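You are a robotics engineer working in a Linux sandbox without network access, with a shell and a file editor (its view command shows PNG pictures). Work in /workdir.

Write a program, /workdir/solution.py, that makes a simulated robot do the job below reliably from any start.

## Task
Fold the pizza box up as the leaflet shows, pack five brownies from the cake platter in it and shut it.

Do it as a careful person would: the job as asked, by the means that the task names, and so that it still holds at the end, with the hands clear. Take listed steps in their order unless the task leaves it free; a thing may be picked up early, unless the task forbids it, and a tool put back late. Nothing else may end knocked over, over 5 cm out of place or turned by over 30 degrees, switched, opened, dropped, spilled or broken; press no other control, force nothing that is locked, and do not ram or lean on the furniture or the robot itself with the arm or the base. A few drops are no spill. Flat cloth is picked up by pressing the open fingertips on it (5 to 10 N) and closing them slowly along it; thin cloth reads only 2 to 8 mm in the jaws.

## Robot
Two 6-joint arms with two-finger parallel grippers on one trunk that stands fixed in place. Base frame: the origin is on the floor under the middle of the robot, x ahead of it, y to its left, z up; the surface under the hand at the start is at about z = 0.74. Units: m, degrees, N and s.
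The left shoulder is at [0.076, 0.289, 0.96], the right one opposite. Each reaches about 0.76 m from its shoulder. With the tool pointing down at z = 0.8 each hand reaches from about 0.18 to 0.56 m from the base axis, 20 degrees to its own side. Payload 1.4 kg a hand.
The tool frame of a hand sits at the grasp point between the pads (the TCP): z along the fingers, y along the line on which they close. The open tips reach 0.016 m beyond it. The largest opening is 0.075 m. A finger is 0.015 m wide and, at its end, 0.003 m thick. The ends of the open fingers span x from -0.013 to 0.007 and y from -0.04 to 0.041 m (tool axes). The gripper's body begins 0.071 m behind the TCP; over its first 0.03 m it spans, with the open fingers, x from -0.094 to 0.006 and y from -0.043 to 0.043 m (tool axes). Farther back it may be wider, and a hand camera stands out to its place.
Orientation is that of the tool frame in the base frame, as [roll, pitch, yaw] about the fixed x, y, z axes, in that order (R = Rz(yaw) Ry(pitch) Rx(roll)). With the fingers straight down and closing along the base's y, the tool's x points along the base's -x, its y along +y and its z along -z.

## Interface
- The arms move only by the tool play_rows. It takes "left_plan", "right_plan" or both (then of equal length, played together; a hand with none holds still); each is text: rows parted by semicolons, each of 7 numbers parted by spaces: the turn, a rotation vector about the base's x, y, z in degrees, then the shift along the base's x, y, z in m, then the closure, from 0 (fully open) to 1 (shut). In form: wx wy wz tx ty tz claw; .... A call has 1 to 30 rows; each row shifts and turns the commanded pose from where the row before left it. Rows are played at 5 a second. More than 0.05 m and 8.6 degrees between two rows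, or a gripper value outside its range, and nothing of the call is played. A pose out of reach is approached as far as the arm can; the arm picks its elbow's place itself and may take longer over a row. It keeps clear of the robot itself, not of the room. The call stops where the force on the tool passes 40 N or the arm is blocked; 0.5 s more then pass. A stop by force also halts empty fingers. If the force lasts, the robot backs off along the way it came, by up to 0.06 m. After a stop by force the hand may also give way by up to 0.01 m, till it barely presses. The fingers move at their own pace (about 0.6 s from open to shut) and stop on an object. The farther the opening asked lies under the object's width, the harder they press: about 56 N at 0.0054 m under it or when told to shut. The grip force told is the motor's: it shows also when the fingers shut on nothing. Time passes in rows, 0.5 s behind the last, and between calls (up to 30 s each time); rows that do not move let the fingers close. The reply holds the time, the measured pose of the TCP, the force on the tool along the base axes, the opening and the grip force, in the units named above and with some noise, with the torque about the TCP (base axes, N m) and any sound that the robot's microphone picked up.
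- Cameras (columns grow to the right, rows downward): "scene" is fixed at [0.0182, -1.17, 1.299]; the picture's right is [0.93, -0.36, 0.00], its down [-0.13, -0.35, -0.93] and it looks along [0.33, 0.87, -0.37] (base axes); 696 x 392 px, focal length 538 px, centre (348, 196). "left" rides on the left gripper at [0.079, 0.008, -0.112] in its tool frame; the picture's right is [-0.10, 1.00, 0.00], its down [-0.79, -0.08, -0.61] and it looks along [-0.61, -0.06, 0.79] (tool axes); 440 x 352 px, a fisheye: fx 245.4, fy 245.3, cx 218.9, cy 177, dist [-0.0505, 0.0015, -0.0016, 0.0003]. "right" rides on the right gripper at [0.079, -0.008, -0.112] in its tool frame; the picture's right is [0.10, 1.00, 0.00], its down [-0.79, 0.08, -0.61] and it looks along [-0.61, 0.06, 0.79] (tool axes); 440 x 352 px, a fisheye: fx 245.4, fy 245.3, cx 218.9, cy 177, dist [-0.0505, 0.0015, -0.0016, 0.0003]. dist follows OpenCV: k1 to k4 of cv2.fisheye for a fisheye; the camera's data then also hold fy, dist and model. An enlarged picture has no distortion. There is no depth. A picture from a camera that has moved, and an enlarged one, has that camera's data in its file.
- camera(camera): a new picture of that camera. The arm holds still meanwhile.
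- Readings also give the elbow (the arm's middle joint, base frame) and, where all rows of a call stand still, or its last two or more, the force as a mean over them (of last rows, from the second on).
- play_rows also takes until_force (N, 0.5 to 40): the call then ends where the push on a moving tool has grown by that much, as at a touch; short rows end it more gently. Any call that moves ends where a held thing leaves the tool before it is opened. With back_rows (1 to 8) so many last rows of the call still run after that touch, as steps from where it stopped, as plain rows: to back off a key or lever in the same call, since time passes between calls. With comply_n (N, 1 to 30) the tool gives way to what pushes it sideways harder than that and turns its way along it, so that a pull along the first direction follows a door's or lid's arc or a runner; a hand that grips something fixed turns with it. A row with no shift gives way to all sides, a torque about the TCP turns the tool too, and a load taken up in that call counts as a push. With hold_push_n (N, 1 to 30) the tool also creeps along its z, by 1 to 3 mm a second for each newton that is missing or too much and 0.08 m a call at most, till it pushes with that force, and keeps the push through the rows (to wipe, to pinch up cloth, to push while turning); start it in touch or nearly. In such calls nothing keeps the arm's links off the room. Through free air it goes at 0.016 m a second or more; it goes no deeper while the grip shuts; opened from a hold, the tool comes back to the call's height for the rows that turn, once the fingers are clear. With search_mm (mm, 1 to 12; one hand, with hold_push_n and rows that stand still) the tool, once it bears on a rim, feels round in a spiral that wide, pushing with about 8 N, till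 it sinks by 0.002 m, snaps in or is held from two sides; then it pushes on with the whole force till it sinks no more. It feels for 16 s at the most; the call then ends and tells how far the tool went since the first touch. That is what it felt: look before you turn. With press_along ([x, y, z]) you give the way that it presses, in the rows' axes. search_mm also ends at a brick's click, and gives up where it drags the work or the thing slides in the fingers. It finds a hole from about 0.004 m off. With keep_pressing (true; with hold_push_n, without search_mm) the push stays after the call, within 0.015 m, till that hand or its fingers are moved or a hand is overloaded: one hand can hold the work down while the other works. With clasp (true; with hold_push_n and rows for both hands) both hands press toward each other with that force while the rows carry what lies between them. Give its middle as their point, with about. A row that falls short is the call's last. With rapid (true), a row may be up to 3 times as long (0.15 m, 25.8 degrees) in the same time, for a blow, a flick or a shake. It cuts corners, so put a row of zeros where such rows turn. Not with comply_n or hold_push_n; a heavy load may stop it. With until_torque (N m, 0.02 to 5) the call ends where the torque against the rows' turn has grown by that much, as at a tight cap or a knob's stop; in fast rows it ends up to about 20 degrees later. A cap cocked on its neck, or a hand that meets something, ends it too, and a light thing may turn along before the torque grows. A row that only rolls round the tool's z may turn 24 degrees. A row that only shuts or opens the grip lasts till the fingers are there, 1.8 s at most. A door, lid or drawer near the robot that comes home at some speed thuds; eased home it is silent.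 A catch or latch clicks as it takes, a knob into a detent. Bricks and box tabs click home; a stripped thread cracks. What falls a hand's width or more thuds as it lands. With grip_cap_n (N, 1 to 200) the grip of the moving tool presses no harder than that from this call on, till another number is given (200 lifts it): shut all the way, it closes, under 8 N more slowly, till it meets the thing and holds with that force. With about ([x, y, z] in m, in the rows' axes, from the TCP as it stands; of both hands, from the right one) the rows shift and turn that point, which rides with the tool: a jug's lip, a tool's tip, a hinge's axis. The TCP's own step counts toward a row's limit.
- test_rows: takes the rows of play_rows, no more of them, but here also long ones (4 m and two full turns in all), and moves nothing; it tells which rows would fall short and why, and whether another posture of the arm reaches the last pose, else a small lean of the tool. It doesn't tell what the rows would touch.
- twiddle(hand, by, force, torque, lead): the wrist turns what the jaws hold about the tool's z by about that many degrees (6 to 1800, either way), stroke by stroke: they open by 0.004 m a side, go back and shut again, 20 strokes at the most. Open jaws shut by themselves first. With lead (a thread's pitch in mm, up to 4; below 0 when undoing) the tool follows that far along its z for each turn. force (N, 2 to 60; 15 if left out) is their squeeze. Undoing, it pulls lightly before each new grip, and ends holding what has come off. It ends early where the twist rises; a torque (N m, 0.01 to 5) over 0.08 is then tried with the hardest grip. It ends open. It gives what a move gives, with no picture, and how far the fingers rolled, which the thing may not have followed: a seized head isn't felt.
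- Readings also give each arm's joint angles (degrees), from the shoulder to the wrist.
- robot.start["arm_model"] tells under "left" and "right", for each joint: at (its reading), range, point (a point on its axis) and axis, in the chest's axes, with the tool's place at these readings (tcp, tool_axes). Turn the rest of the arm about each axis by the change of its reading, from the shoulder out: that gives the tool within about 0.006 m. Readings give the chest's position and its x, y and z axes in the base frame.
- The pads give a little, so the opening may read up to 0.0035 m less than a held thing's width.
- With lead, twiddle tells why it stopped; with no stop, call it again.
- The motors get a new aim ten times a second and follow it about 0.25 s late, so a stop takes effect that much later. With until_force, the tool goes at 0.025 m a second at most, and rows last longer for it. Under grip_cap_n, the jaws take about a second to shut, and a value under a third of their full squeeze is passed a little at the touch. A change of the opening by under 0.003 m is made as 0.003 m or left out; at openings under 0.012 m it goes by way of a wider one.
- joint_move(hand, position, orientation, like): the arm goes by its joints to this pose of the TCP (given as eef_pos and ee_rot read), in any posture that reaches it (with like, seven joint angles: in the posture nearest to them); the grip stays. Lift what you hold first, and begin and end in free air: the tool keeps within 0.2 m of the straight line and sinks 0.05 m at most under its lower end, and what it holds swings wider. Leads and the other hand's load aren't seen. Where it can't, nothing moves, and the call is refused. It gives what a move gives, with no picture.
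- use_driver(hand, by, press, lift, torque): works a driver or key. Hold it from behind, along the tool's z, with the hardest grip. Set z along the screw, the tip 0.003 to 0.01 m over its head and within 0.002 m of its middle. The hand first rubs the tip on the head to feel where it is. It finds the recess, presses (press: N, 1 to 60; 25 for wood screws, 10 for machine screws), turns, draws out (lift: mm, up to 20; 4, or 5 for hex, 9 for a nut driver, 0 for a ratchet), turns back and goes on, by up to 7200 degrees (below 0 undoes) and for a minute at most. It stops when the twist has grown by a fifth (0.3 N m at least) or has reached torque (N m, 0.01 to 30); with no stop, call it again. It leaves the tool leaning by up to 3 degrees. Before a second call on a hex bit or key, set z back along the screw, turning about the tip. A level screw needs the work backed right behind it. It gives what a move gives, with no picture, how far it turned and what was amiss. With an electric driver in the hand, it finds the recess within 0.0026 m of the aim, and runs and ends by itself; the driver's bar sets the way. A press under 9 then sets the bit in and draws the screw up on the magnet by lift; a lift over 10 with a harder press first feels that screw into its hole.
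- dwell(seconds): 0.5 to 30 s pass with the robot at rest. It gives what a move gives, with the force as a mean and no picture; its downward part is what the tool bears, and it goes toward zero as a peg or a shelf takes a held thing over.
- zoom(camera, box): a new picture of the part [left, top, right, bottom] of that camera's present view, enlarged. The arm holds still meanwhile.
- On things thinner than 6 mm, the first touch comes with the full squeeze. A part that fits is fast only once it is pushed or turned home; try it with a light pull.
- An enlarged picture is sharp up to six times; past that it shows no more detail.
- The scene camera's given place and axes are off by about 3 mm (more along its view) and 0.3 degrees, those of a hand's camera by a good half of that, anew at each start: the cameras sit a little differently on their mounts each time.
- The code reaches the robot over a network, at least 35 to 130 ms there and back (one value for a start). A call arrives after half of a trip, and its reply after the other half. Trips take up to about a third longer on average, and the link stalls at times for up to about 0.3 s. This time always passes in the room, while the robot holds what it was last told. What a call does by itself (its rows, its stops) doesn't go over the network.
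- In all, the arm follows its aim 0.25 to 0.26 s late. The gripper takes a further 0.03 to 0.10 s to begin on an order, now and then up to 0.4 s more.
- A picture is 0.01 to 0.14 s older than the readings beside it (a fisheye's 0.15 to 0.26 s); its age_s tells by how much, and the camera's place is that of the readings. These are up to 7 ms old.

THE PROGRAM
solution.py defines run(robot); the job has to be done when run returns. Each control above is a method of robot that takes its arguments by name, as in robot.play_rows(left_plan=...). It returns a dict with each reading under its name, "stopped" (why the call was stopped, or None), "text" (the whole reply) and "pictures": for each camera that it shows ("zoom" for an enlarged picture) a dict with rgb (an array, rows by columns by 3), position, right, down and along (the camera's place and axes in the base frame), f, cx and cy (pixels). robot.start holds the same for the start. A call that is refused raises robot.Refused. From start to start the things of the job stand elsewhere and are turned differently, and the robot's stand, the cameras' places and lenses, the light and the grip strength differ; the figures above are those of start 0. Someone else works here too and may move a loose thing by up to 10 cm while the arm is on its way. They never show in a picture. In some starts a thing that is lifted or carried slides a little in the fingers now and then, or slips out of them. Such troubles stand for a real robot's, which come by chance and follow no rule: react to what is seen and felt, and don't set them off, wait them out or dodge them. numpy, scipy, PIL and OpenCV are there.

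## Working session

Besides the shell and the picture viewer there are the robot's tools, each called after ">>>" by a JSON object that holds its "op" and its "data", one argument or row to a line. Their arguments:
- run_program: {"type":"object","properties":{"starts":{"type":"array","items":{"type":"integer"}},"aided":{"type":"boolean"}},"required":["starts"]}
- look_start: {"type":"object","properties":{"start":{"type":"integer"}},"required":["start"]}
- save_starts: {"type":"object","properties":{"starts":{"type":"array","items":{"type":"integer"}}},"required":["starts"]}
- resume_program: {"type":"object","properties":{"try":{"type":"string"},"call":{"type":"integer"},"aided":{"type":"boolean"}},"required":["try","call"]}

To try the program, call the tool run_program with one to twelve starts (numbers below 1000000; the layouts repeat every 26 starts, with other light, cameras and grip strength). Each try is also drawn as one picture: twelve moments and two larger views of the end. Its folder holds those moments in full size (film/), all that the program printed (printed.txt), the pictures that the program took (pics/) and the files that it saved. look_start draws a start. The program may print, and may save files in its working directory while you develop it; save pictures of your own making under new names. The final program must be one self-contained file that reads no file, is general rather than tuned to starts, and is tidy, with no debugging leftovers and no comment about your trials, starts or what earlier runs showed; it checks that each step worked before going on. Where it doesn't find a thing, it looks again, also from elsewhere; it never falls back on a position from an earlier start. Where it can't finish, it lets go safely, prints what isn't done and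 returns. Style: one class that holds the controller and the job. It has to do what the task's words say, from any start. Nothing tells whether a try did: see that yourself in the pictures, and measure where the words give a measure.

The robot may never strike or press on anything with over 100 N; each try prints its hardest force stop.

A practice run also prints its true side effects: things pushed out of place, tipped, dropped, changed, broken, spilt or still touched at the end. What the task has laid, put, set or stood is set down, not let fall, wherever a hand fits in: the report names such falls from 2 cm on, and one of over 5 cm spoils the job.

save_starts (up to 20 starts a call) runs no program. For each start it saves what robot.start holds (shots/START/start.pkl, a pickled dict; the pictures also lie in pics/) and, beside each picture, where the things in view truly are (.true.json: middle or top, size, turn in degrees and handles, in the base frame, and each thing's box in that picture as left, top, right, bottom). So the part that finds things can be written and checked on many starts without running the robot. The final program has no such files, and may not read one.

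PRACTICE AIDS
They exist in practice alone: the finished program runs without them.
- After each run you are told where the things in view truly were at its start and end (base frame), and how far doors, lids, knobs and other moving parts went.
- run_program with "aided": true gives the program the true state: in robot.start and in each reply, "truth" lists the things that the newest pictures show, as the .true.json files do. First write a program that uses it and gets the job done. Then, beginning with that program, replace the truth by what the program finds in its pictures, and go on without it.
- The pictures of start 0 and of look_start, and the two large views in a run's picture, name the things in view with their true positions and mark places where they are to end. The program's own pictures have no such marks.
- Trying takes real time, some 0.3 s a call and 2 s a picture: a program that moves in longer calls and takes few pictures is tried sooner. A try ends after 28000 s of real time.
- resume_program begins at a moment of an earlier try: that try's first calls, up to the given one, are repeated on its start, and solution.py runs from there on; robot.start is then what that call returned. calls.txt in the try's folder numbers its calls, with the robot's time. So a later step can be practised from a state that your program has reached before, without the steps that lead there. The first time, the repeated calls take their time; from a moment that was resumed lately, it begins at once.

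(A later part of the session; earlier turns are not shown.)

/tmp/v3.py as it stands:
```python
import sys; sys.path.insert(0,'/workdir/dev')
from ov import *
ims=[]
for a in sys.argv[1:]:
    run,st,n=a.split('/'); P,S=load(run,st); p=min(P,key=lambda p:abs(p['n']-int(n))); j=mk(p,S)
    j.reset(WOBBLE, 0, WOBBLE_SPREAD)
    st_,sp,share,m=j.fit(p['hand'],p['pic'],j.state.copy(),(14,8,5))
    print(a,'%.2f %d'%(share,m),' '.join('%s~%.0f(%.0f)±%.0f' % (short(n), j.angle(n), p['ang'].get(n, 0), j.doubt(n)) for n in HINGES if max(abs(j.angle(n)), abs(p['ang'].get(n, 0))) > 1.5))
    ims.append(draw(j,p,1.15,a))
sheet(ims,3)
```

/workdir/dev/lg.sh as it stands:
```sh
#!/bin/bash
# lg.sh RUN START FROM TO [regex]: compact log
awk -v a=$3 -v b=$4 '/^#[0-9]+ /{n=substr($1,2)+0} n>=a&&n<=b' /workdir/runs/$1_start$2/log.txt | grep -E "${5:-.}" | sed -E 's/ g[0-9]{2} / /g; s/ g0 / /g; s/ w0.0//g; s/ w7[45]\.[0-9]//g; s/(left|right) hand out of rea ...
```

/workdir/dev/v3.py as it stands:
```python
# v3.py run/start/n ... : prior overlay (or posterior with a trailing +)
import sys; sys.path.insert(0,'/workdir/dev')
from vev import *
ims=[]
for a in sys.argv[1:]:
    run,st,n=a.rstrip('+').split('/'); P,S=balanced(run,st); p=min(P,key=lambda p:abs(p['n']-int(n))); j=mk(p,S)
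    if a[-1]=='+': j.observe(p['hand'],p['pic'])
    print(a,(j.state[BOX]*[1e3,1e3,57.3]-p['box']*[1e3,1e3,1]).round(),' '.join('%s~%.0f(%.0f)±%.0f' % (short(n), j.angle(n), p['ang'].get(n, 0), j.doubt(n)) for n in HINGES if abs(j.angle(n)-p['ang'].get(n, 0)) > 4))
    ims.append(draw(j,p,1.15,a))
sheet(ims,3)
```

```bash
cd /workdir; cat src/b_see.py; cat dev/wrap.py
```

```text
class GiveUp(Exception):
    """The job cannot be carried on."""


Way = namedtuple('Way', 'tcp tool width wrench')                # a waypoint: true pose, opening, push on the world
# One way to do a step: phases() gives lists of waypoints, and braced tells that the other hand holds the box down.
Choice = namedtuple('Choice', 'cost hand phases braced', defaults=[False])


def stack(ways):
    return Way(*map(np.array, zip(*ways)))


def between(start, end, share):
    """The waypoint at this share of the straight way from one to another."""
    tcp, width, wrench = (start[k] + share * (end[k] - start[k]) for k in (0, 2, 3))
    return Way(tcp, spin(share * rotvec_of(end.tool @ start.tool.T)) @ start.tool, width, wrench)


def gripping(way):
    return way._replace(width=0)


def lifted(way, height):
    """The same pose, so much higher and touching nothing."""
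    return way._replace(tcp=way.tcp + height * Z, wrench=0 * way.wrench)


class PizzaBoxJob:
    """Estimates where the box and the hands truly are, moves the soft arms, and does the job."""

    def __init__(self, robot):
        self.robot, self.reading = robot, robot.start
        self.root = {hand: vec(0.06, y, 0) + robot.start['chest position'] for hand, y in zip(HANDS, (0.3, -0.3))}
        self.state = np.zeros(TILT + 1)
        self.state[BOX] = 0.4, 0, 0
        self.spread = np.diag(np.r_[ARM_SPREAD, ARM_SPREAD, 0.2, 0.2, 0.5, [0.003] * len(HINGES), WOBBLE_SPREAD, 0] ** 2)
        self.sighted, self.loose, self.clicks, self.holding = set(), [], 0, False
        self.table_edge = self.platter_edge = None
        self.lag, self.shy = {hand: np.zeros(6) for hand in HANDS}, dict.fromkeys(HANDS, 0.003)
        self.aim, self.command, self.joints, self.gain, self.bracing = {}, {}, {}, {}, set()
        for hand in HANDS:
            self.rebase(hand, self.width(hand), stopped=True)

    # ------------------------------------------------------------ where things are

    def width(self, hand):
        return self.reading[hand + '_grip_width']

    def read_pose(self, hand):
        return (np.array(self.reading[hand + '_eef_pos']),
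                Rotation.from_euler('xyz', self.reading[hand + '_ee_rot'], degrees=True).as_matrix())

    def true_pose(self, hand, state=None, loaded=False):
        """The TCP's pose in the base frame, with the arm's errors taken out of the reading."""
        errors = (self.state if state is None else state)[ARM[hand]]
        q = inverse(self.root[hand], *self.read_pose(hand))[0]
        jacobian, weight = forward(self.root[hand], q)[2:4]
        q = q + errors[:6] + errors[6:12] * weight
        if loaded:
            q = q + FLEX * jacobian.T @ np.r_[self.reading[hand + '_contact_force'], self.reading[hand + '_ft_torque']] / STIFFNESS
        return forward(self.root[hand] + errors[12:15], q)[:2]

    def box_frame(self, state=None):
        x, y, yaw, tilt = (self.state if state is None else state)[np.r_[BOX, TILT]]
        level = spin(yaw * Z)
        axes = level @ spin(-tilt * X)
        return vec(x, y, TABLE) + (level - axes) @ (0.103 * Y), axes

    def in_box(self, hand, tip):
        """Where a point of the tool is in the box frame, and the tool's orientation there."""
        tcp, tool = self.true_pose(hand, loaded=True)
        origin, axes = self.box_frame()
        return (tcp + tool @ tip - origin) @ axes, axes.T @ tool

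    def angle(self, hinge):
        return np.degrees(self.state[FOLDS][HINGES.index(hinge)])

    def doubt(self, hinge):
        index = FOLDS.start + HINGES.index(hinge)
        return np.degrees(np.sqrt(self.spread[index, index]))

    def reset(self, index, value, spread):
        """Put a fresh guess in the place of a part of the state."""
        index = np.atleast_1d(np.arange(len(self.state))[index])
        self.state[index] = value
        self.spread[index, :] = self.spread[:, index] = 0
        self.spread[index, index] = np.square(spread)

    def expect(self, hinge, degrees, spread):
        self.reset(FOLDS.start + HINGES.index(hinge), np.radians(degrees), np.radians(spread))

    def disturb(self, shift=0.006, degrees=2):
        """The box has been touched and may have slid by about so much."""
        self.spread[BOX, BOX] += np.diag(vec(shift, shift, np.radians(degrees)) ** 2)
        self.spread[FOLDS, FOLDS] += np.diag(np.radians(1.5 * (self.state[FOLDS] > 0.1)) ** 2)

    def mount(self, hand, picture, state):
        """The camera's place and axes in the tool frame."""
        tcp, tool = self.read_pose(hand)
        errors = state[ARM[hand]]
        axes = tool.T @ np.stack([picture['right'], picture['down'], picture['along']], 1)
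        return (picture['position'] - tcp) @ tool + errors[15:18], spin(errors[18:21]) @ axes

    def eye(self, hand, picture, state):
        """The camera's place and axes in the base frame."""
        tcp, tool = self.true_pose(hand, state, loaded=np.any(self.aim[hand].wrench))
        place, axes = self.mount(hand, picture, state)
        return tcp + tool @ place + state[WOBBLE][:3], spin(state[WOBBLE][3:]) @ tool @ axes

    def eye_in_box(self, hand, picture, state):
        place, axes = self.eye(hand, picture, state)
        origin, box = self.box_frame(state)
        return (place - origin) @ box, box.T @ axes

    def slopes(self, function, state, hand):
        """Derivatives of a function of the state, by the entries that bear on this hand's camera."""
        value = function(state)
        result = np.zeros((len(value), len(state)))
        for index in np.r_[ARM[hand], BOX, WOBBLE, TILT]:
            nudged = state.copy()
            nudged[index] += 1e-5
            result[:, index] = (function(nudged) - value) / 1e-5
        return result

    def solve(self, state, slopes, misses, weights):
        """One step of the iterated Kalman filter: the state and spread that explain the misses at state."""
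        information = slopes.T @ (slopes * weights[:, None])
        spread = np.linalg.solve(np.eye(len(state)) + self.spread @ information, self.spread)
        step = spread @ (slopes.T @ (weights * (misses + slopes @ (state - self.state))))
        return self.state + step, (spread + spread.T) / 2

    def learn_fingertips(self, hand, picture):
        """Calibrate the camera's mount on the two fingertips, if both are seen against the card."""
        tips = np.array([[0.0058, side * (self.width(hand) / 2 + 0.002), 0.0148] for side in (-1, 1)])

        def pixels(state):
            place, axes = self.mount(hand, picture, state)
            return project(picture, (tips - place) @ axes).ravel()

        planes = colour_planes(picture['rgb'])
        found = [find_fingertip(planes, pixel) for pixel in pixels(self.state).reshape(2, 2)]
        if all(pixel is not None for pixel in found):
            misses = np.ravel(found) - pixels(self.state)
            if np.abs(misses).max() < 11:
                self.state, self.spread = self.solve(self.state, self.slopes(pixels, self.state, hand), misses,
                                                     1 / vec(2, 1, 2, 1) ** 2)

    def fit(self, hand, picture, state, reaches):
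        """Fit the box's outline to a picture, from a first guess: state, spread, share and count of matches."""
        planes = colour_planes(picture['rgb'])
        spread = self.spread
        for reach in reaches:
            place, axes = self.eye_in_box(hand, picture, state)
            shape = fold_blank(state[FOLDS])
            panel, point, aside, along, bare = outline_from(shape, place)
            panel, point, aside, along = panel[bare], point[bare], aside[bare], along[bare]
            pixel = project(picture, (point - place) @ axes)
            gradient = np.stack([project(picture, (point + 1e-5 * e - place) @ axes) - pixel for e in np.eye(3)], -1) / 1e-5
            normal = np.einsum('nij,nj->ni', gradient, along)[:, ::-1] * [-1, 1]
            normal *= (np.sign(np.einsum('ni,nij,nj->n', normal, gradient, aside)) / np.linalg.norm(normal, axis=1))[:, None]
            offset, found, clear = find_edges(planes, pixel, normal, reach)
            if found.sum() < 12:
                return state, spread, 0, 0
            pull = np.einsum('ni,nij->nj', normal, gradient)[found]
            panel, point, offset = panel[found], point[found], offset[found]

            def pose(trial):
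                moved, turned = self.eye_in_box(hand, picture, trial)
                return np.r_[moved, rotvec_of(turned @ axes.T)]

            slopes = -np.c_[pull, cross(point - place, pull)] @ self.slopes(pose, state, hand)
            for number, hinge in enumerate(HINGES):
                rotation, shift = shape[0][number + 1], shape[1][number + 1]
                swing = cross(rotation @ cross(PANELS[hinge].outward, Z), point - rotation @ PANELS[hinge].hinge - shift)
                slopes[:, FOLDS.start + number] = (pull * swing).sum(1) * MOVED_BY[panel, number]
            better = state
            for _ in range(3):
                left = offset - slopes @ (better - state)
                weights = 1 / (1 + (left / (reach / 4)) ** 2) / max(1.2, reach / 2) ** 2
                better, spread = self.solve(state, slopes, offset, weights)
            state = better
        matches = np.sum(np.abs(left) < 1.5)
        return state, spread, matches / max(np.sum(clear | found), 1), matches

    def from_above(self, hand, picture, height, corner, size, pitch):
        """The picture as laid on a level plane: rows run along the base's x and columns along its y."""
        place, axes = self.eye(hand, picture, self.state)
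        rows, columns = np.indices(size)
        points = np.stack([corner[0] + rows * pitch, corner[1] + columns * pitch, np.full(size, TABLE + height)], -1)
        pixels = project(picture, (points - place) @ axes).astype(np.float32)
        return cv2.remap(picture['rgb'], pixels[..., 0], pixels[..., 1], cv2.INTER_LINEAR)

    def search(self, hand, picture):
        """Guesses of the state, with the box wherever on the table its shape matches the picture best."""
        pitch, corner, half = 0.005, vec(-0.3, -0.85), 90
        _, warmth, light = colour_planes(self.from_above(hand, picture, CARD, corner, (280, 340), pitch))
        evidence = np.where(warmth > 0.13, 1, np.where(light > DARK, -1, 0)).astype(np.float32)
        eye = self.eye_in_box(hand, picture, self.state)[0]
        grid = np.stack([*(np.indices((2 * half + 1,) * 2) - half) * pitch, np.zeros((2 * half + 1,) * 2)], -1)
        shadow = np.isfinite(cast(fold_blank(self.state[FOLDS]), eye, grid.reshape(-1, 3) - eye))
        shadow = shadow.reshape(grid.shape[:2]).astype(np.float32)
        template = 2 * shadow - cv2.dilate(shadow, np.ones((9, 9)))
        guesses = []
        for yaw in range(-60, 61, 4):
            turned = cv2.warpAffine(template, cv2.getRotationMatrix2D((half, half), yaw, 1), template.shape)
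            _, score, _, (column, row) = cv2.minMaxLoc(cv2.matchTemplate(evidence, turned, cv2.TM_CCORR))
            guesses.append((score, *(corner + (vec(row, column) + half) * pitch), np.radians(yaw)))
        return max(guesses)[1:]

    def scan(self, hand, picture, state, hinge):
        """Try all the angles that a hinge may have: the one whose silhouette and edges agree best with the picture,
        and how sure that is."""
        _, warmth, light = colour_planes(picture['rgb'])
        contrast = cv2.morphologyEx(np.log(light + 20), cv2.MORPH_GRADIENT, np.ones((4, 4)))
        edginess = (np.minimum(contrast / 0.25, 1) - 0.45) * (cv2.erode(warmth, np.ones((7, 7))) > 0.1)
        place, axes = self.eye_in_box(hand, picture, state)
        number, steps = HINGES.index(hinge), np.linspace(-3, 3, 61)
        angles = np.clip(self.angle(hinge) + self.doubt(hinge) * steps, -40 * ('ear' in hinge), 178)
        shapes = [fold_blank(np.where(np.arange(len(HINGES)) == number, angle, state[FOLDS])) for angle in np.radians(angles)]
        moved = MOVED_BY[RIM_PANEL, number]
        owner = RIM_PANEL[moved]
        edges, insets = ([apply(turns[owner], points[moved]) + shifts[owner] - place for turns, shifts in shapes]
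                         for points in (RIM_POINT, RIM_POINT - 0.002 * RIM_OUT))
        rays = np.concatenate(insets)[::3]
        pixels = project(picture, rays @ axes)
        evidence = np.where(sample(warmth, pixels) > 0.13, 1, np.where(sample(light, pixels) > DARK, -1, 0))
        scores = vec(*(evidence @ np.isfinite(cast(shape, place, rays)) / 2
                       + 2 * sample(edginess, project(picture, edge @ axes)) @ (cast(shape, place, edge) > 0.96)
                       for shape, edge in zip(shapes, edges))) - steps ** 2
        best = angles[scores.argmax()]
        return best, np.sqrt(np.average((angles - best) ** 2, weights=np.exp((scores - scores.max()) / 2)) + 9)

    def without_gripper(self, hand, picture):
        """The picture with the hand's own fingers and body blacked out."""
        rgb, (place, axes) = picture['rgb'].copy(), self.mount(hand, picture, self.state)
        for side in (-1, 1):
            corners = (FINGER + self.width(hand) / 2 * Y) * [1, side, 1]
            edges = np.linspace(corners[:, None], corners, 9).reshape(-1, 3)
            cv2.fillConvexPoly(rgb, cv2.convexHull(project(picture, (edges - place) @ axes).astype(np.int32)), 0)
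        rgb[250:, 90:375] = 0
        return {**picture, 'rgb': rgb}

    def observe(self, hand, picture):
        """Update the estimate from a picture. Tells whether the box was found in it."""
        picture = self.without_gripper(hand, picture)
        self.reset(WOBBLE, 0, WOBBLE_SPREAD)
        kept = self.state, self.spread
        for anew in (True,) if hand not in self.sighted else (False, True):
            self.state, self.spread, state = (part.copy() for part in (*kept, kept[0]))
            if anew:
                state[BOX] = self.search(hand, picture)
                if hand in self.sighted or not self.sighted or np.linalg.norm((state - self.state)[BOX] * [1, 1, 0.3]) > 0.06:
                    self.reset(BOX, state[BOX], vec(0.03, 0.03, 0.1))
            state = self.fit(hand, picture, state, (28, 20, 12, 7) if anew else (14, 8, 5))[0]
            for hinge in HINGES:
                if self.doubt(hinge) > 5:
                    self.expect(hinge, *self.scan(hand, picture, state, hinge))
                    state[FOLDS][HINGES.index(hinge)] = np.radians(self.angle(hinge))
            state, spread, share, matches = self.fit(hand, picture, state, (7, 4, 3, 3))
            self.match = share, matches, anew
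            if share > (0.6 if anew else 0.5) and matches > (50 if anew else 25):
                self.state, self.spread = state, spread
                self.sighted.add(hand)
                return True
        self.state, self.spread = kept
        return False

    def find_brownies(self, hand, picture, height, near, reach):
        """The brownies that lie so high over the table, within reach (x, y) of a place: x, y, yaw and certainty."""
        pitch, corner = 0.002, near - reach - BROWNIE[0]
        view = self.from_above(hand, picture, height + BROWNIE[2], corner, tuple((2 * (near - corner) / pitch).astype(int)), pitch)
        return find_squares(find_cake(view), round(BROWNIE[0] / pitch)) * [pitch, pitch, 1, 1] + [*corner, 0, 0]


# ---------------------------------------------------------------- DEV
import os, sys, pickle, glob, traceback
np.set_printoptions(precision=1, suppress=True, linewidth=220)
START = int(re.findall(r'start(\d+)', os.getcwd())[-1]) if 'start' in os.getcwd() else -1
START_DRY = '/dry' in os.getcwd()
def short(n): return {'front wall':'FW','wall top':'WT','inner wall':'IW','back wall':'BW','lid':'L','flap':'FL'}.get(n) or n[0]+''.join(w[0] for w in n.split()[1:]).upper()
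def own(n): return n[10:].replace('left', 'far').replace('right', 'near').replace('lid wing', 'wing').replace('lid flap', 'flap')
def pad(j):
    n = TILT + 1 - len(j.state); j.state = np.pad(j.state, (0, n)); j.spread = np.pad(j.spread, (0, n))
class Spy:
    def __init__(s, robot):
        s.r, s.start, s.n, s.Refused = robot, robot.start, 0, robot.Refused
        s.ang, s.seen, s.box, s.br, s.t, s.tilt = {}, {}, None, [], 0, 0; s.trace = [(0, 'start', {}, {a: b for a, b in robot.start.items() if a not in ('pictures', 'truth')})]; s.take(robot.start)
    def take(s, r):
        s.t = r.get('time_s', s.t); T = r.get('truth') or []
        s.seen = {own(t['name']): t['now'] for t in T if 'now' in t}; s.ang.update(s.seen)
        for t in T:
            if t['name'] == 'pizza box': s.box = vec(*t['centre'][:2], (t['yaw'] + 360) % 360 - 180); s.tilt = t['tilt']
        b = [t for t in T if t['name'] == 'brownie']
        if b: s.br = b
    def __getattr__(s, name):
        def f(**k):
            r = getattr(s.r, name)(**k); s.n += 1; s.take(r); s.last = r; s.trace.append((s.n, name, k, {a: b for a, b in r.items() if a not in ('pictures', 'truth')})); return r
        return f
class Dev(PizzaBoxJob):
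    SAVE = None
    def __init__(s, robot, resume=None):
        s.out = open('log.txt', 'w', buffering=1); s.snaps = {}; s.pics = []; s.told = {}
        super().__init__(Spy(robot))
        if resume:
            S = pickle.load(open(glob.glob('/workdir/runs/%s_start%d' % (resume, START))[0] + '/snaps.pkl', 'rb'))
            t = min(S, key=lambda t: abs(t - robot.start['time_s'])); d = pickle.loads(S[t]); s.robot.n = d.pop('n'); s.robot.ang = {**d.pop('ang'), **s.robot.ang}
            d['aim'] = {h: Way(*w) for h, w in d['aim'].items()}; d['bracing'] = set(d['bracing']); s.__dict__.update(d); pad(s); s.gain.update({h: g.mean() / g for h, g in s.__dict__.pop('grey', {}).items()}); s.snaps[t] = S[t]; s.say('resumed at call', s.robot.n, 't', t, robot.start['time_s'])
    def say(s, *a): print(*a, file=s.out)
    def keep(s):
        d = {k: v for k, v in s.__dict__.items() if k not in ('robot', 'out', 'snaps', 'pics', 'told', 'hold', 'out_dir')}
        d['aim'] = {h: tuple(w) for h, w in s.aim.items()}
        d['reading'] = {k: v for k, v in s.reading.items() if k != 'pictures'}
        s.snaps[s.robot.t] = pickle.dumps({**d, 'n': s.robot.n, 'ang': dict(s.robot.ang)})
    def where(s):
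        fr = [f for f in traceback.extract_stack() if f.name not in ('move', 'where', 'observe', 'head', 'settle', 'glide', 'look', 'plan', '<module>', 'run', 'main')]
        return '%s:%d' % (fr[-1].name[:9], fr[-1].lineno) if fr else ''
    def head(s):
        R = s.robot; ch = {n: v for n, v in R.seen.items() if abs(v - s.told.get(n, 0)) >= 1}; s.told.update(ch)
        b = '' if R.box is None else ' B%.0f,%.0f,%.1f%s' % (R.box[0] * 1e3, R.box[1] * 1e3, R.box[2], ' tilt%s' % R.tilt if R.tilt else '')
        if b == s.told.get('b'): b = ''
        else: s.told['b'] = b
        return '#%d t%.0f %s%s %s' % (R.n, R.t, s.where(), b, ' '.join('%s=%.0f' % (short(n), v) for n, v in ch.items()))
    def move(s, plans, *a, **k):
        ok = super().move(plans, *a, **k); o = ''
        if START_DRY:
            for h, w in plans.items():
                m = s.margin(h, stack(w))
                if m.min() < 2: o += ' MARG%s%.0f@%d/%d' % (h[0], m.min(), m.argmin(), len(m))
            g = s.between(s.occupied('left', s.aim['left'], True), s.occupied('right', s.aim['right'], True))
            if g < 5: o += ' GAP%.0f' % g
        for h in plans:
            p, T = s.in_box(h, TIP + (s.FINGERTIP(h) if hasattr(s, 'FINGERTIP') else 0)); F = np.array(s.reading[h + '_contact_force']) @ s.box_frame()[1]
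            o += ' |%s %.0f,%.0f,%.0f w%.1f g%.0f F%.0f,%.0f,%.0f' % (h[0], *p * 1e3, s.width(h) * 1e3, s.reading[h + '_gripper_force'], *F)
        x = [l for l in s.reading['text'].split('\n') if 'out of reach' in l or 'ound' in l[:8] or 'hear' in l or 'lick' in l]
        s.say(s.head() + o, (s.reading['stopped'] or '')[-110:], *[l[-150:] for l in x]); s.keep()
        return ok
    def rebase(s, *a, **k):
        super().rebase(*a, **k)
        if len(s.aim) == 2: s.keep()
    def observe(s, hand, picture):
        s.pics.append(dict(n=s.robot.n, hand=hand, pic=picture, state=s.state.copy(), spread=s.spread.copy(), reading={k: v for k, v in s.reading.items() if k not in ('pictures', 'truth')}, aim=dict(s.aim), sighted=set(s.sighted), ang=dict(s.robot.ang), box=s.robot.box))
        ok = super().observe(hand, picture); R = s.robot; e = s.state[BOX]
        A = ' '.join('%s~%.0f(%.0f)±%.0f' % (short(n), s.angle(n), R.ang.get(n, 0), s.doubt(n)) for n in HINGES if max(abs(s.angle(n)), abs(R.ang.get(n, 0))) > 1.5)
        s.say(s.head(), 'SEE', hand[0], 'ok' if ok else 'FAIL', '%.2f %d %s' % (s.match[0], s.match[1], 'anew' * s.match[2]), 'est %.0f,%.0f,%.1f' % (e[0] * 1e3, e[1] * 1e3, np.degrees(e[2])), A); s.keep()
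        return ok
    def plan(s, choices, places=None, *a):
        import time; t = time.process_time(); sc, c, p = r = super().plan(choices, places, *a); A = getattr(c.phases, 'args', ())[:4]
        eul = lambda T: Rotation.from_matrix(T @ np.diag([-1., 1, -1])).as_euler('zxy', degrees=True).round()
        if len(choices) > 1 or places is not None or s.where().startswith('arrange'): s.say('PLAN', s.where(), 's%.0f %s %s' % (sc, (p * [1e3, 1e3, 57.3]).round() if places is not None else '-', c.hand[0]), *[eul(x) if np.ndim(x) == 2 else x for x in A], 'cpu%.1f' % (time.process_time() - t))
        if sc < 0 and places is None and s.where().startswith('arrange'):
            for c2 in choices[:3]: s.say('   WHY', s.why(c2.hand, stack([w for ph in c2.phases() for w in ph])))
        return r
    def why(s, hand, way):
        q, give, spare = s.motor_angles(hand, way); tcp, tool, *_, balls = forward(s.root[hand], q + give); hull = tcp[..., None, :] + HULL @ undo(tool)
        P = dict(ledge=1e3 * (outside(hull, *LEDGE) - LEDGE_GAP - 0.012 * (np.abs(hull[..., 1]) > 0.22)).min(-1), col=1e3 * (outside(hull - s.root[hand], *COLUMN).min(-1) - LEDGE_GAP), spare=1e3 * spare, table=s.over_table(way), all=s.margin(hand, way))
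        for k, v in enumerate(np.degrees(np.minimum(q + give - JOINT_RANGE[:, 0], JOINT_RANGE[:, 1] - q - give)).T): P['j%d' % (k + 1)] = v
        return ' '.join('%s%.0f@%d' % (k + '=', v.min(), v.argmin()) for k, v in P.items() if v.min() < 8)
    def settle(s, plans, tolerance=0.002, **k):
        ok = super().settle(plans, tolerance, **k)
        if not ok: s.say('MISS', *['%s %.0f' % (h[0], 1e3 * np.linalg.norm(s.aim[h].tcp - w[-1].tcp)) for h, w in plans.items()])
        return ok
    def go(s, last=99):
        s.stage = getattr(s, 'stage', 0)
        for name, step in s.steps()[s.stage:last]:
            step(); s.stage += 1; s.mark('stage%d' % s.stage)
            if s.stage == 1: s.say('EDGES table %.3f platter %.3f loose' % (s.table_edge, s.platter_edge), np.array(s.loose) * [1e3, 1e3, 1, 10])
            pickle.dump(s.snaps, open('snaps.pkl', 'wb'))
    def mark(s, tag):
        R = s.robot; m = 'MARK %s #%d t%.0f ' % (tag, R.n, R.t) + ' '.join('%s=%.0f' % (short(n), v) for n, v in R.ang.items() if abs(v) > 1.5); s.say(m); START >= 0 and print(m if tag in ('stop', 'end') else ' '.join(m.split()[1:4]), end='; '); s.keep()
def main(robot, steps, resume=None, cls=None, retire=False):
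    j = (cls or Dev)(robot, resume)
    try: steps(j)
    except GiveUp as e: print('GIVEUP', e); j.say('GIVEUP', e)
    except Exception: print(traceback.format_exc()[-700:]); j.say(traceback.format_exc())
    if retire:
        try: j.mark('stop'); j.retire()
        except Exception: print(traceback.format_exc()[-700:]); j.say(traceback.format_exc())
    j.mark('end'); pickle.dump(j.robot.trace, open('trace.pkl', 'wb')); pickle.dump(j.snaps, open('snaps.pkl', 'wb')); pickle.dump([{**p, 'aim': {h: tuple(w) for h, w in p['aim'].items()}} for p in j.pics], open('pics.pkl', 'wb'))
```

```bash
cd /workdir; cat src/c_move.py; cat src/g_lid.py
```

```text
    def snap(self, hand):
        """A picture from a hand's camera, without its colour cast: the gripper's body, at the bottom, is grey."""
        picture = self.robot.camera(camera=hand)['pictures'][hand]
        grey = picture['rgb'][300:, 170:280].mean((0, 1))
        gain = self.gain.setdefault(hand, grey.mean() / grey)
        return {**picture, 'rgb': np.clip(picture['rgb'] * gain, 0, 255).astype(np.uint8)}

    def balance(self, hand, picture):
        """Set the colours of a hand's camera so that the flat blank has the usual colour of card."""
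        view = self.from_above(hand, picture, CARD, self.state[BOX][:2] - (0.09, 0.25), (36, 70), 0.005)
        _, warmth, light = colour_planes(view)
        card = view[(warmth > 0.17) & (light > 2 * DARK)]
        if len(card) > 300:
            self.gain[hand] *= CARD_COLOUR / np.median(card, 0)

    def overhead(self, hand, x, y, height, yaw, pitch):
        """Take a hand to a view of the table; y and yaw are given as for the left hand."""
        self.glide(hand, Way(vec(x, y * SIDE[hand], TABLE + height), attitude(yaw * SIDE[hand], pitch), OPEN, np.zeros(6)))

    def look(self, hand):
        """Find the box from where the hand is, or else from farther off."""
        for view in (None, (0.28, 0.1, 0.22, 0, -6), (0.3, 0.25, 0.23, -40, -3), (0.3, 0, 0.2, -20, 0), (0.4, 0.2, 0.2, -70, 0)):
            if view:
                self.let_go()
                self.overhead(hand, *view)
            picture = self.snap(hand)
            if self.observe(hand, picture):
                return picture
        raise GiveUp('the box is not to be seen')

    # ------------------------------------------------------------ what the arms can reach

    def way(self, point, tool, width, tip=TIP, force=NONE, at=None):
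        """A waypoint, given in the box frame: the tool's point tip is there, and pushes with force (or at does)."""
        origin, axes = self.box_frame()
        tool = axes @ tool
        arm, force = np.broadcast_arrays(tool @ (tip if at is None else at), force @ axes.T)
        return Way(origin + point @ axes.T - tool @ tip, tool, width, np.concatenate([force, cross(arm, force)], -1))

    def carried(self, way, place):
        """The waypoint as it would be if the box stood at this place (x, y, yaw)."""
        swing = spin((place[..., 2:] - self.state[BOX][2]) * Z)
        return Way(place * [1, 1, 0] + TABLE * Z + apply(swing, way.tcp - self.box_frame()[0]), swing @ way.tool, way.width,
                   np.concatenate([apply(swing, way.wrench[..., :3]), apply(swing, way.wrench[..., 3:])], -1))

    def motor_angles(self, hand, way):
        """The joints' readings at a waypoint, how far the command must lie beyond them, and the reach to spare."""
        errors = self.state[ARM[hand]]
        q, spare = inverse(self.root[hand] + errors[12:15], way.tcp, way.tool)
        jacobian, weight = forward(self.root[hand], q)[2:4]
        give = apply(undo(jacobian), way.wrench) / STIFFNESS
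        strain = np.linalg.norm(apply(jacobian[..., :3, :], give), axis=-1)
        give = give * (MOST_STRAIN / np.maximum(strain, MOST_STRAIN))[..., None]
        return q - errors[:6] - errors[6:12] * weight + FLEX * give, give, np.minimum(spare - 0.004, 0.4 * (0.125 - strain))

    def margin(self, hand, way):
        """How far a waypoint is within the arm's limits, in degrees of its joints or in mm."""
        q, give, spare = self.motor_angles(hand, way)
        tcp, tool, *_, forearm = forward(self.root[hand], q + give)
        hull = tcp[..., None, :] + HULL @ undo(tool)
        ledge = (outside(hull, *LEDGE) - LEDGE_GAP - 0.012 * (np.abs(hull[..., 1]) > 0.22)).min(-1)
        ledge = np.minimum(ledge, outside(hull - self.root[hand], *COLUMN).min(-1) - LEDGE_GAP)
        for points, gap in ((hull, 0.046), (forearm, 0.09)):
            ledge = np.minimum(ledge, np.linalg.norm(points[..., :2] - POLE, axis=-1).min(-1) - gap)
        joints = [np.minimum(a - JOINT_RANGE[:, 0], JOINT_RANGE[:, 1] - a).min(-1) for a in (q, q + give)]
        elbow = np.minimum(q, q + give)[..., 2] - ELBOW_BEND - np.radians(8)
        return np.minimum(1000 * np.minimum(spare, ledge - self.shy[hand]), np.degrees(np.min([elbow, *joints], 0)))

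    def leeway(self, way, points):
        """The gap in mm between a hand at a waypoint and points that are given in the box frame."""
        origin, axes = self.box_frame()
        local = (origin + np.r_[points, [-Z]] @ axes.T - way.tcp[..., None, :]) @ way.tool
        body = np.minimum(outside(local, vec(-0.044, 0, -0.13), vec(0.05, 0.06, 0.07)),
                          outside(local, vec(0.05, 0, -0.125), vec(0.05, 0.02, 0.025)))
        local[..., 1] = np.abs(np.abs(local[..., 1]) - np.asarray(way.width)[..., None] / 2)
        normals, distances = finger_faces(0)
        return 1000 * np.minimum((local @ normals.T - distances).max(-1), body).min(-1)

    # ------------------------------------------------------------ moving the arms

    def rebase(self, hand, width, stopped=False):
        """Take the arm's present pose as the start of its next move. After a stop the robot does so, too."""
        q = inverse(self.root[hand], *self.read_pose(hand))[0]
        lag = 0 * q if stopped else inverse(self.root[hand], *self.command[hand])[0] - q
        self.lag[hand] = np.clip(lag, -2.5 * FRICTION_LAG, 2.5 * FRICTION_LAG)
        self.joints[hand], self.command[hand] = q, forward(self.root[hand], q + self.lag[hand])[:2]
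        self.aim[hand] = Way(*self.true_pose(hand), width, np.zeros(6))

    def row_count(self, hand, way, step, by_joints):
        ends = sum(self.motor_angles(hand, stack([self.aim[hand], way]))[:2])
        tcp, tool = forward(self.root[hand], ends)[:2]
        swing = np.abs(ends[1] - ends[0]).max() / 0.23 if by_joints else np.linalg.norm(rotvec_of(tool[1] @ tool[0].T)) / 0.115
        return int(max(np.linalg.norm(tcp[1] - tcp[0]) / step, abs(way.width - self.aim[hand].width) / step, swing)) + 1

    def row(self, hand, way, share, by_joints):
        """The row that goes on to this share of the leg to a waypoint. It allows for the joints' give and friction."""
        partway = between(self.aim[hand], way, share)
        if by_joints:
            first, last = sum(self.motor_angles(hand, stack([self.aim[hand], way]))[:2])
            q, give = first + (last - first) * (1 - np.cos(np.pi * share) + 2 * share) / 4, 0
        else:
            q, give, _ = self.motor_angles(hand, partway)
        lag, change = self.lag[hand], q - self.joints[hand]
        most = np.maximum(FRICTION_LAG, np.abs(lag) - 0.2 * np.abs(change))
        self.lag[hand] = np.clip(lag + 6 * change, -np.where(lag < 0, most, FRICTION_LAG), np.where(lag > 0, most, FRICTION_LAG))
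        (from_tcp, from_tool), (tcp, tool) = self.command[hand], forward(self.root[hand], q + give + self.lag[hand])[:2]
        self.joints[hand], self.command[hand] = q, (tcp, tool)
        return np.r_[np.degrees(rotvec_of(tool @ from_tool.T)), tcp - from_tcp, np.clip(1 - partway.width / OPEN, 0, 1)]

    def move(self, plans, step=0.035, still=0, by_joints=False, **options):
        """Play each hand's waypoints, in step with the other's. Tells whether they were played to their end."""
        rows, legs = [], []
        last = max(map(len, plans.values())) - 1
        for leg in range(last + 1):
            ends = {hand: ways[min(leg, len(ways) - 1)] for hand, ways in plans.items()}
            count = max(self.row_count(hand, end, step, by_joints) for hand, end in ends.items())
            easing = [count - 0.25] * bool(still and leg == last)
            for share in np.r_[1:count, easing, count] / count:
                row = np.array([self.row(hand, end, share, by_joints) for hand, end in ends.items()])
                size = max(np.linalg.norm(row[:, :3], axis=1).max() / 8.5, np.linalg.norm(row[:, 3:6], axis=1).max() / 0.049)
                parts = int(size / (3 if by_joints else 1)) + 1
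                rows += [row / ([parts] * 6 + [1])] * parts
                legs += [leg] * parts
            self.aim.update(ends)
        rows = np.array(rows + [rows[-1] * ([0] * 6 + [1])] * still)
        if still:                                          # the fingers answer sooner than the arm
            rows[1:, :, 6] = rows[:-1, :, 6].copy()
        for first in range(0, len(rows), 30):
            texts = {hand + '_plan': ';'.join(' '.join('%.5f' % value for value in row) for row in rows[first:first + 30, number])
                     for number, hand in enumerate(plans)}
            self.reading = self.robot.play_rows(**texts, **options, **({'rapid': True} if by_joints else {}))
            self.clicks += self.reading['text'].count('click')
            stopped, short = self.reading['stopped'], re.search(r'out of reach[^(]*\(row (\d+)', self.reading['text'])
            if stopped:
                self.recover(plans)
                slipped = re.search(r'row (\d+).*held thing left', stopped)
                leg = legs[min(first + int(slipped.group(1)), len(legs)) - 1] if slipped else None
                return bool(slipped) and self.move({hand: ways[min(leg, len(ways) - 1):] for hand, ways in plans.items()},
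                                                   step, still, by_joints, **options)
            if short:
                for number, hand in enumerate(plans):
                    self.take_back(hand, rows[first + int(short.group(1)) - 1:, number])
                return False
        return True

    def take_back(self, hand, rows):
        """Strike from the record of a hand's command the rows that were not played: all but a part of the first."""
        told = re.search(hand + r' hand out of reach(.*?)short by ([\d.]+) m and ([\d.]+) deg', self.reading['text'])
        lacking = np.hypot(float(told.group(2)), 0.002 * float(told.group(3))) if told else 0
        rows[0] *= lacking / max(np.linalg.norm(rows[0, :6] * np.repeat([0.002, 1], 3)), lacking, 1e-6)
        self.shy[hand] = min(self.shy[hand] + 0.001 * bool(told and 'meet the robot' in told.group(1)), 0.006)
        (tcp, tool), held = self.command[hand], self.aim[hand]
        for row in rows[::-1]:
            tcp, tool = tcp - row[3:6], spin(-np.radians(row[:3])) @ tool
        self.rebase(hand, held.width)
        self.command[hand], self.aim[hand] = (tcp, tool), self.aim[hand]._replace(wrench=held.wrench)

    def recover(self, moved):
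        """After a stop, go on from where the arms are, and press on the box again."""
        for hand in HANDS:
            held = self.aim[hand]
            self.rebase(hand, held.width, stopped=True)
            if hand in self.bracing and hand not in moved:
                self.move({hand: [held._replace(tcp=self.aim[hand].tcp)]})

    def miss(self, hand, way):
        return np.linalg.norm(self.aim[hand].tcp - way.tcp)

    def settle(self, plans, tolerance=0.002, **options):
        """Move through free air, and correct the last pose till it is met. Tells whether it nearly is."""
        for _ in range(3):
            if self.move(plans, still=1, **options):
                for hand, ways in plans.items():
                    self.rebase(hand, ways[-1].width)
            miss = max(self.miss(hand, ways[-1]) for hand, ways in plans.items())
            if miss < tolerance:
                break
            plans, options = {hand: ways[-1:] for hand, ways in plans.items()}, {}
        return miss < max(tolerance, 0.005)

    def glide(self, hand, way, tolerance=0.02):
        """Travel to a waypoint in free air, over the top of the box. The other hand is parked first, if it is idle."""
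        if OTHER[hand] not in self.bracing and not (self.holding and hand == 'right'):
            self.park(OTHER[hand])
        return self.settle({hand: self.over_the_box(hand, way)}, tolerance, step=0.06, by_joints=True)

    def over_the_box(self, hand, way):
        height = TABLE + max(0.045 + self.rim()[:, 2].max(), 0.075)
        return [lifted(end, max(height - end.tcp[2], 0)) for end in (self.aim[hand], way) if end.tcp[2] < height - 0.01] + [way]

    def park(self, hand):
        spot = Way(vec(0.3, 0.45 * SIDE[hand], TABLE + 0.24), attitude(), OPEN, np.zeros(6))
        if np.linalg.norm(self.aim[hand].tcp - spot.tcp) > 0.03:
            self.settle({hand: self.over_the_box(hand, spot)}, 0.03, step=0.06, by_joints=True)

    # ------------------------------------------------------------ the back wall and the lid

    # For a panel as the blank lies flat: a point of its crease, the jaws astride of it, the corner of the jaws
    # that is nearest to the crease, and how far from the crease that corner grips.
    ASTRIDE = {
        'far wing': (vec(0.092, -0.308, 0), turn(Z, 24) @ attitude(roll=90), vec(0.007, 0, 0.016), 0.025),
        'near wing': (vec(-0.092, -0.308, 0), turn(Z, -24) @ turn(Y, 180) @ attitude(roll=90), vec(0.007, 0, 0.016), 0.025),
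        'flap': (vec(0, -0.3457, 0), turn(Z, -25) @ attitude(roll=90), vec(0.002, 0, 0.016), 0.014),
    }

    WALL_GRIP = 28                                         # a harder grip would squeeze the wall's tabs out of their slots

    def jaw_way(self, hinge, raised, twist, width, off=0.0, up=0.0, bent=None, pull=0):
        """The jaws are astride of a panel of the lid, which is twisted so far; off and up take them away from it."""
        crease, tool, lead, reach = self.ASTRIDE[hinge]
        rotation, shift = self.posed('lid', {'back wall': raised, 'lid': self.angle('lid') if bent is None else bent})
        swing = turn(cross(PANELS[hinge].outward, Z), twist)
        return self.way(rotation @ (crease + reach * swing @ PANELS[hinge].outward + up * Z) + shift, rotation @ swing @ tool,
                        width, lead + off * Z, -pull * rotation[:, 1], lead)

    def wall_grip(self, height=17, width=0.0, press=0):
        """The left hand's jaws are astride of the front wall, their tips so many mm up; it may hold the box down."""
        return self.way(vec(-16, 98, height) / 1000, attitude(), width, force=-press * Z, at=TIP - 0.06 * Y * (press > 5))

    def twist_phases(self, hinge, raised, bend):
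        """Waypoints to grip a panel of the raised lid, to twist it over and back to where it rests, and to let go."""
        rest, settled = self.angle('back wall'), 0.6 * bend - 6
        first = 28 * (hinge == 'near wing')
        return [[self.jaw_way(hinge, rest, first, OPEN, 0.085, 0.04), self.jaw_way(hinge, rest, first, OPEN, 0.08)],
                [self.jaw_way(hinge, rest, first, 0.065)], [self.jaw_way(hinge, rest, first, 0)],
                [self.jaw_way(hinge, rest + (raised - rest) * min(2 * share, 1), first + share * (bend - first), 0)
                 for share in np.linspace(0, 1, 11)],
                [self.jaw_way(hinge, raised + share * (rest - raised), bend + share * (settled - bend), 0) for share in (0.25, 0.5, 0.75, 1)],
                [self.jaw_way(hinge, rest, settled, 0.025, off) for off in (0, 0.04, 0.08)]]

    def take_box(self, height=17, opening=0.045):
        """Grip the front wall with the left hand."""
        for _ in range(3):
            self.glide('left', self.wall_grip(100, opening))
            self.look('left')
            if self.settle({'left': [self.wall_grip(65, opening)]}, 0.003):
                self.move({'left': [self.wall_grip(height, opening)]}, step=0.02)
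                self.move({'left': [self.wall_grip(height)]}, still=4, grip_cap_n=self.WALL_GRIP)
                self.holding = self.holds_wall()
                if self.holding:
                    return
                self.leave_box(height, opening)
        raise GiveUp('the front wall cannot be gripped')

    def leave_box(self, height=17, opening=0.04):
        self.bracing.clear()
        self.holding = False
        self.settle({'left': [self.wall_grip(height), self.wall_grip(height, opening), self.wall_grip(75, opening)]}, 0.03, step=0.02, grip_cap_n=200)
        self.disturb(0.002, 0.5)

    def hold_still(self, press, height=17):
        """Have the left hand, which grips the front wall, bear down on the table."""
        self.move({'left': [self.wall_grip(height), self.wall_grip(height, press=press)]}, step=0.012)
        self.bracing.add('left')

    def present(self, x, y, yaw, tilt):
        """Take the box that the left hand grips to a place, and stand it there, tipped on its front edge."""
        for _ in range(3):
            self.bracing.clear()
            self.state[TILT] = np.radians(max(tilt, 7))
            ways = [lifted(self.wall_grip(), 0.008)]
            self.state[BOX] = x, y, np.radians(yaw)
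            self.settle({'left': ways + [lifted(self.wall_grip(), 0.008)]}, 0.004, step=0.025)
            self.reset(TILT, np.radians(tilt), np.radians(2 * (tilt > 0)))
            self.hold_still(3 if tilt else 14)
            self.disturb(0.006, 2)
            if self.holds_wall():
                return
            self.reset(TILT, 0, 0)
            self.leave_box()
            self.disturb(0.02, 6)
            self.take_box()
        raise GiveUp('the box slips out of the hand')

    def stand_back(self, x, y, height, tool=None):
        """Take the right hand in a straight line to a place that is clear of the lid."""
        self.settle({'right': [Way(vec(x, y, TABLE + height), self.aim['right'].tool if tool is None else tool, OPEN, np.zeros(6))]},
                    0.03, step=0.05)

    def peer(self, way):
        self.settle({'right': self.over_the_box('right', way) if self.angle('back wall') < 10 else [way]}, 0.01, step=0.05)
        self.observe('right', self.snap('right'))

    def twist(self, hinge, raised, bend):
        """Grip a panel of the lid and bend it over."""
        for _ in range(3):
            self.peer(self.twist_phases(hinge, raised, bend)[0][0])
            near, around, grip, twist, back, away = self.twist_phases(hinge, raised, bend)
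            self.settle({'right': near[1:] + around}, 0.004)
            self.move({'right': grip}, still=2, grip_cap_n=200)
            if self.layers('right') != 1:
                self.move({'right': around + near[1:]}, step=0.02)
                self.expect('back wall', self.angle('back wall'), 7)
                continue
            self.move({'right': twist}, step=0.02, still=SET)
            held = self.layers('right') > 0
            self.move({'right': back + away}, step=0.02)
            self.expect(hinge, *((0.6 * bend - 6, 6) if held else (35, 20)))
            self.expect('back wall', self.angle('back wall'), 5)
            self.expect('lid', self.angle('lid'), 3)
            if held:
                return
        raise GiveUp('the %s cannot be gripped' % hinge)

    def lid_way(self, across, pitch, raised, bent, along, lean, off=0.0, push=0.0):
        """The shut fingers touch the lid's outer face, so far along it from its hinge."""
        rotation, shift = self.posed('lid', {'back wall': raised, 'lid': bent})
        spot, yaw = vec(across, -0.1525 - along, -CARD / 2 - 0.002 - off), np.interp(lean, (40, 70), (0, -20))
        return self.way(rotation @ spot + shift, turn(X, self.state[TILT] * 180 / np.pi) @ turn(Y, -pitch) @ attitude(yaw, roll=lean), 0,
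                        force=push * (rotation[:, 2] + 0.5 * rotation[:, 1] * (bent < 60)))

    RISE = ((45, 0, 0.165, 72), (62, 3, 0.16, 70), (80, 8, 0.15, 68), (92, 17, 0.14, 64))     # as lid_way takes them

    def raise_back_wall(self, x):
        """Tip the box, put a finger under its lid, let the box down again and push the lid upright."""
        at = partial(self.lid_way, -0.02, 0)
        for _ in range(3):
            self.glide('right', Way(vec(0.36, -0.33, TABLE + 0.26), attitude(-35, roll=72), 0, np.zeros(6)), 0.03)
            self.present(x, 0.16, 0, 32)
            raised = max(self.angle('back wall') - 4, -4)
            self.settle({'right': [at(raised, -2, along, 72, 0.035) for along in (0.275, 0.2)]}, 0.006, step=0.04)
            plans = {hand: [] for hand in HANDS}
            for tilt in np.linspace(32, 0, 6):
                self.reset(TILT, np.radians(tilt), 0)
                plans['left'].append(self.wall_grip(press=3))
                plans['right'].append(at(max(38 - 1.2 * tilt, raised), 0, 0.185, 72))
            self.move(plans, step=0.015)
            self.hold_still(14)
            self.move({'right': [at(*step, push=1) for step in self.RISE]}, step=0.02, still=2)
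            self.settle({'right': [at(*step) for step in self.RISE[::-1]] + [at(24, 0, along, 72, 0.02) for along in (0.18, 0.27)]},
                        0.03, step=0.03)
            self.stand_back(0.33, -0.25, 0.32, attitude(-25, roll=50))
            self.disturb(0.006, 2)
            self.expect('lid', -1, 2)
            self.expect('back wall', 24, 10)
            self.observe('right', self.snap('right'))
            if self.angle('back wall') > 14:
                return
        raise GiveUp('the back wall does not stay up')

    def fold_lid(self):
        """With the box in the left hand, crease the back wall, the wings and the flap."""
        x = np.clip(0.355, self.table_edge + 0.04, self.platter_edge - 0.14)
        self.take_box()
        self.raise_back_wall(x)
        self.present(x, 0.3, -22, 14)
        self.twist('far wing', 28, 168)
        self.stand_back(x - 0.065, -0.08, 0.31)
        self.present(x, 0.25, -10, 13)
        self.twist('near wing', 30, 168)
        self.stand_back(0.33, -0.24, 0.32, attitude(-25, roll=60))
        self.present(x, 0.14, 8, 6)
        self.twist('flap', 20, 135)
        self.stand_back(0.36, -0.33, 0.26, attitude(-25, roll=70))
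        self.present(max(0.302, self.platter_edge - 0.274), 0.12, 0, 0)
        self.leave_box()
        self.expect('back wall', 24, 7)
        self.expect('lid', -3, 7)
        self.press_wall()
```

```bash
cd /workdir; W=170 dev/lg.sh 094 29 352 400; python3 dev/v3.py 094/29/378+ 094/29/395+
```

```text
#352 place |l 40,43,88 w61.7 F-0,1,-1 
#353 look_in |l -1,-2,195 w73.6 F-1,1,1 
#354 look_in SEE l ok 0.94 106 est 303,121,-0.1 FW~89(89)±1 WT~72(88)±5 IW~97(91)±4 BW~26(26)±3 FL~75(78)±10 fS~88(91)±2 fFE~83(90)±3 fBE~99(98)±4 fW~90(94)±4 nS~92(90)±1
MARK stage7 #354 BW=26 nFE=90 IW=91 WT=88 nBE=95 fBE=98 FW=89 nS=90 fS=91 FL=78 L=2 fW=94 nW=92 fFE=90
#355 take_box |l -15,98,102 w29.6 F-0,0,1 
#356 take_box SEE l ok 0.88 199 est 302,121,-0.0 FW~90(89)±1 WT~73(88)±5 IW~98(91)±4 BW~26(26)±2 FL~75(78)±10 fS~89(91)±1 fFE~85(90)±2 fBE~100(98)±4 fW~92(94)±2 nS~91(90)
#357 take_box |l -15,98,66 w29.6 F0,0,0 
#358 take_box |l -15,97,29 w29.6 F1,1,0 
#359 take_box B310,121,0.0 IW=93 |l -17,97,28 w8.9 F-0,0,1 
#360 slide B357,118,-1.0 |l 32,96,29 w8.9 F-1,1,-0 
#361 hold_stil |l -13,96,29 w8.9 F3,-2,14 
#362 lower_lid |r -1,-402,235 F-0,0,0 
#363 lower_lid |r -1,-305,77 F0,-1,0 
#364 lower_lid L=11 |r 0,-81,189 F1,1,-1 
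#365 leave_box WT=86 |l -18,96,75 w29.9 F-0,-0,-1 
#366 lower_lid |l 0,111,29 F0,-1,1 
#367 lower_lid |l -0,105,27 F-1,-1,0 
#368 lower_lid L=70 BW=91 |r -1,0,89 F-1,-1,1 
#369 lower_lid |l -1,130,106 F-0,0,-1 
#370 lower_lid FL=87 L=76 BW=87 |l 2,87,82 F0,2,1 
#371 lower_lid FL=93 |r -1,2,79 F-2,-4,6 |l 1,91,65 F1,1,0 
#372 lower_lid BW=91 |l -0,197,152 F-2,-1,-0 
#374 lower_lid |r -1,4,80 F-1,-4,16 
#375 lower_lid FL=78 L=57 |r -3,5,174 F-1,-1,-0 
#376 park nBE=92 |r -48,-568,224 w72.6 F2,-0,0 
#377 inspect L=43 |l 2,127,154 F0,-0,0 
#378 inspect SEE l ok 0.62 155 est 348,122,-1.3 FW~93(90)±2 WT~89(86)±4 IW~99(93)±4 BW~90(91)±2 L~87(43)±2 FL~71(78)±2 fS~92(91)±1 fFE~86(90)±3 fBE~100(98)±4 fW~92(94)±4 
#379 park |l -54,327,225 F-1,-1,-1 
#380 lower_lid L=49 BW=61 fBE=92 |r -1,-83,183 F-0,-0,0 
#381 lower_lid L=57 BW=67 |r -2,-55,157 F-0,-2,1 
#382 lower_lid |l -0,112,28 F-0,1,0 
#383 lower_lid |l -1,106,26 F1,0,0 
#384 lower_lid B363,132,1.0 L=75 nW=91 BW=86 fW=91 |r -5,-4,85 F-2,-1,0 
#385 lower_lid |l -1,130,106 F-0,0,-1 
#386 lower_lid B363,130,1.0 FL=102 L=76 |l 2,88,82 F0,1,1 
#387 lower_lid L=85 FL=96 |r -5,1,68 F-2,-2,3 |l 0,95,62 F-1,1,-0 
#388 lower_lid FL=91 nBE=90 |l -1,199,151 F-1,-1,-1 
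#390 lower_lid L=94 BW=88 FL=86 |r -5,1,52 F-1,-2,8 
#391 lower_lid |r -2,4,169 F-1,0,0 
#392 park |r -33,-572,227 w72.8 F2,0,1 
#393 inspect |l -1,199,218 F0,-0,-1 OOR 4 0.011
#394 inspect |l 0,129,152 F0,1,1 
#395 inspect SEE l ok 0.85 190 est 353,132,0.2 FW~92(90)±1 WT~89(86)±4 IW~99(93)±4 BW~90(88)±1 L~87(94)±1 FL~71(86)±2 fS~92(91)±1 fFE~86(90)±3 fBE~100(92)±5 fW~92(91)±4 n
#396 park |l -53,319,224 F-1,-1,-0 
#397 lower_lid fBE=90 |r -1,-83,185 F-1,-0,0 
#398 lower_lid |r -3,-55,158 F-1,-1,-0 
#399 lower_lid |l -1,112,29 F-0,0,2 
#400 lower_lid |l 2,105,26 F1,-0,1 
094/29/378+ [-9.  4. -0.] IW~99(93)±4 L~87(43)±2 FL~71(78)±2 nFE~84(90)±3
094/29/395+ [-10.   2.  -1.] IW~99(93)±4 L~87(94)±1 FL~71(86)±2 fBE~100(92)±5 nFE~84(90)±3 nBE~85(90)±5
```

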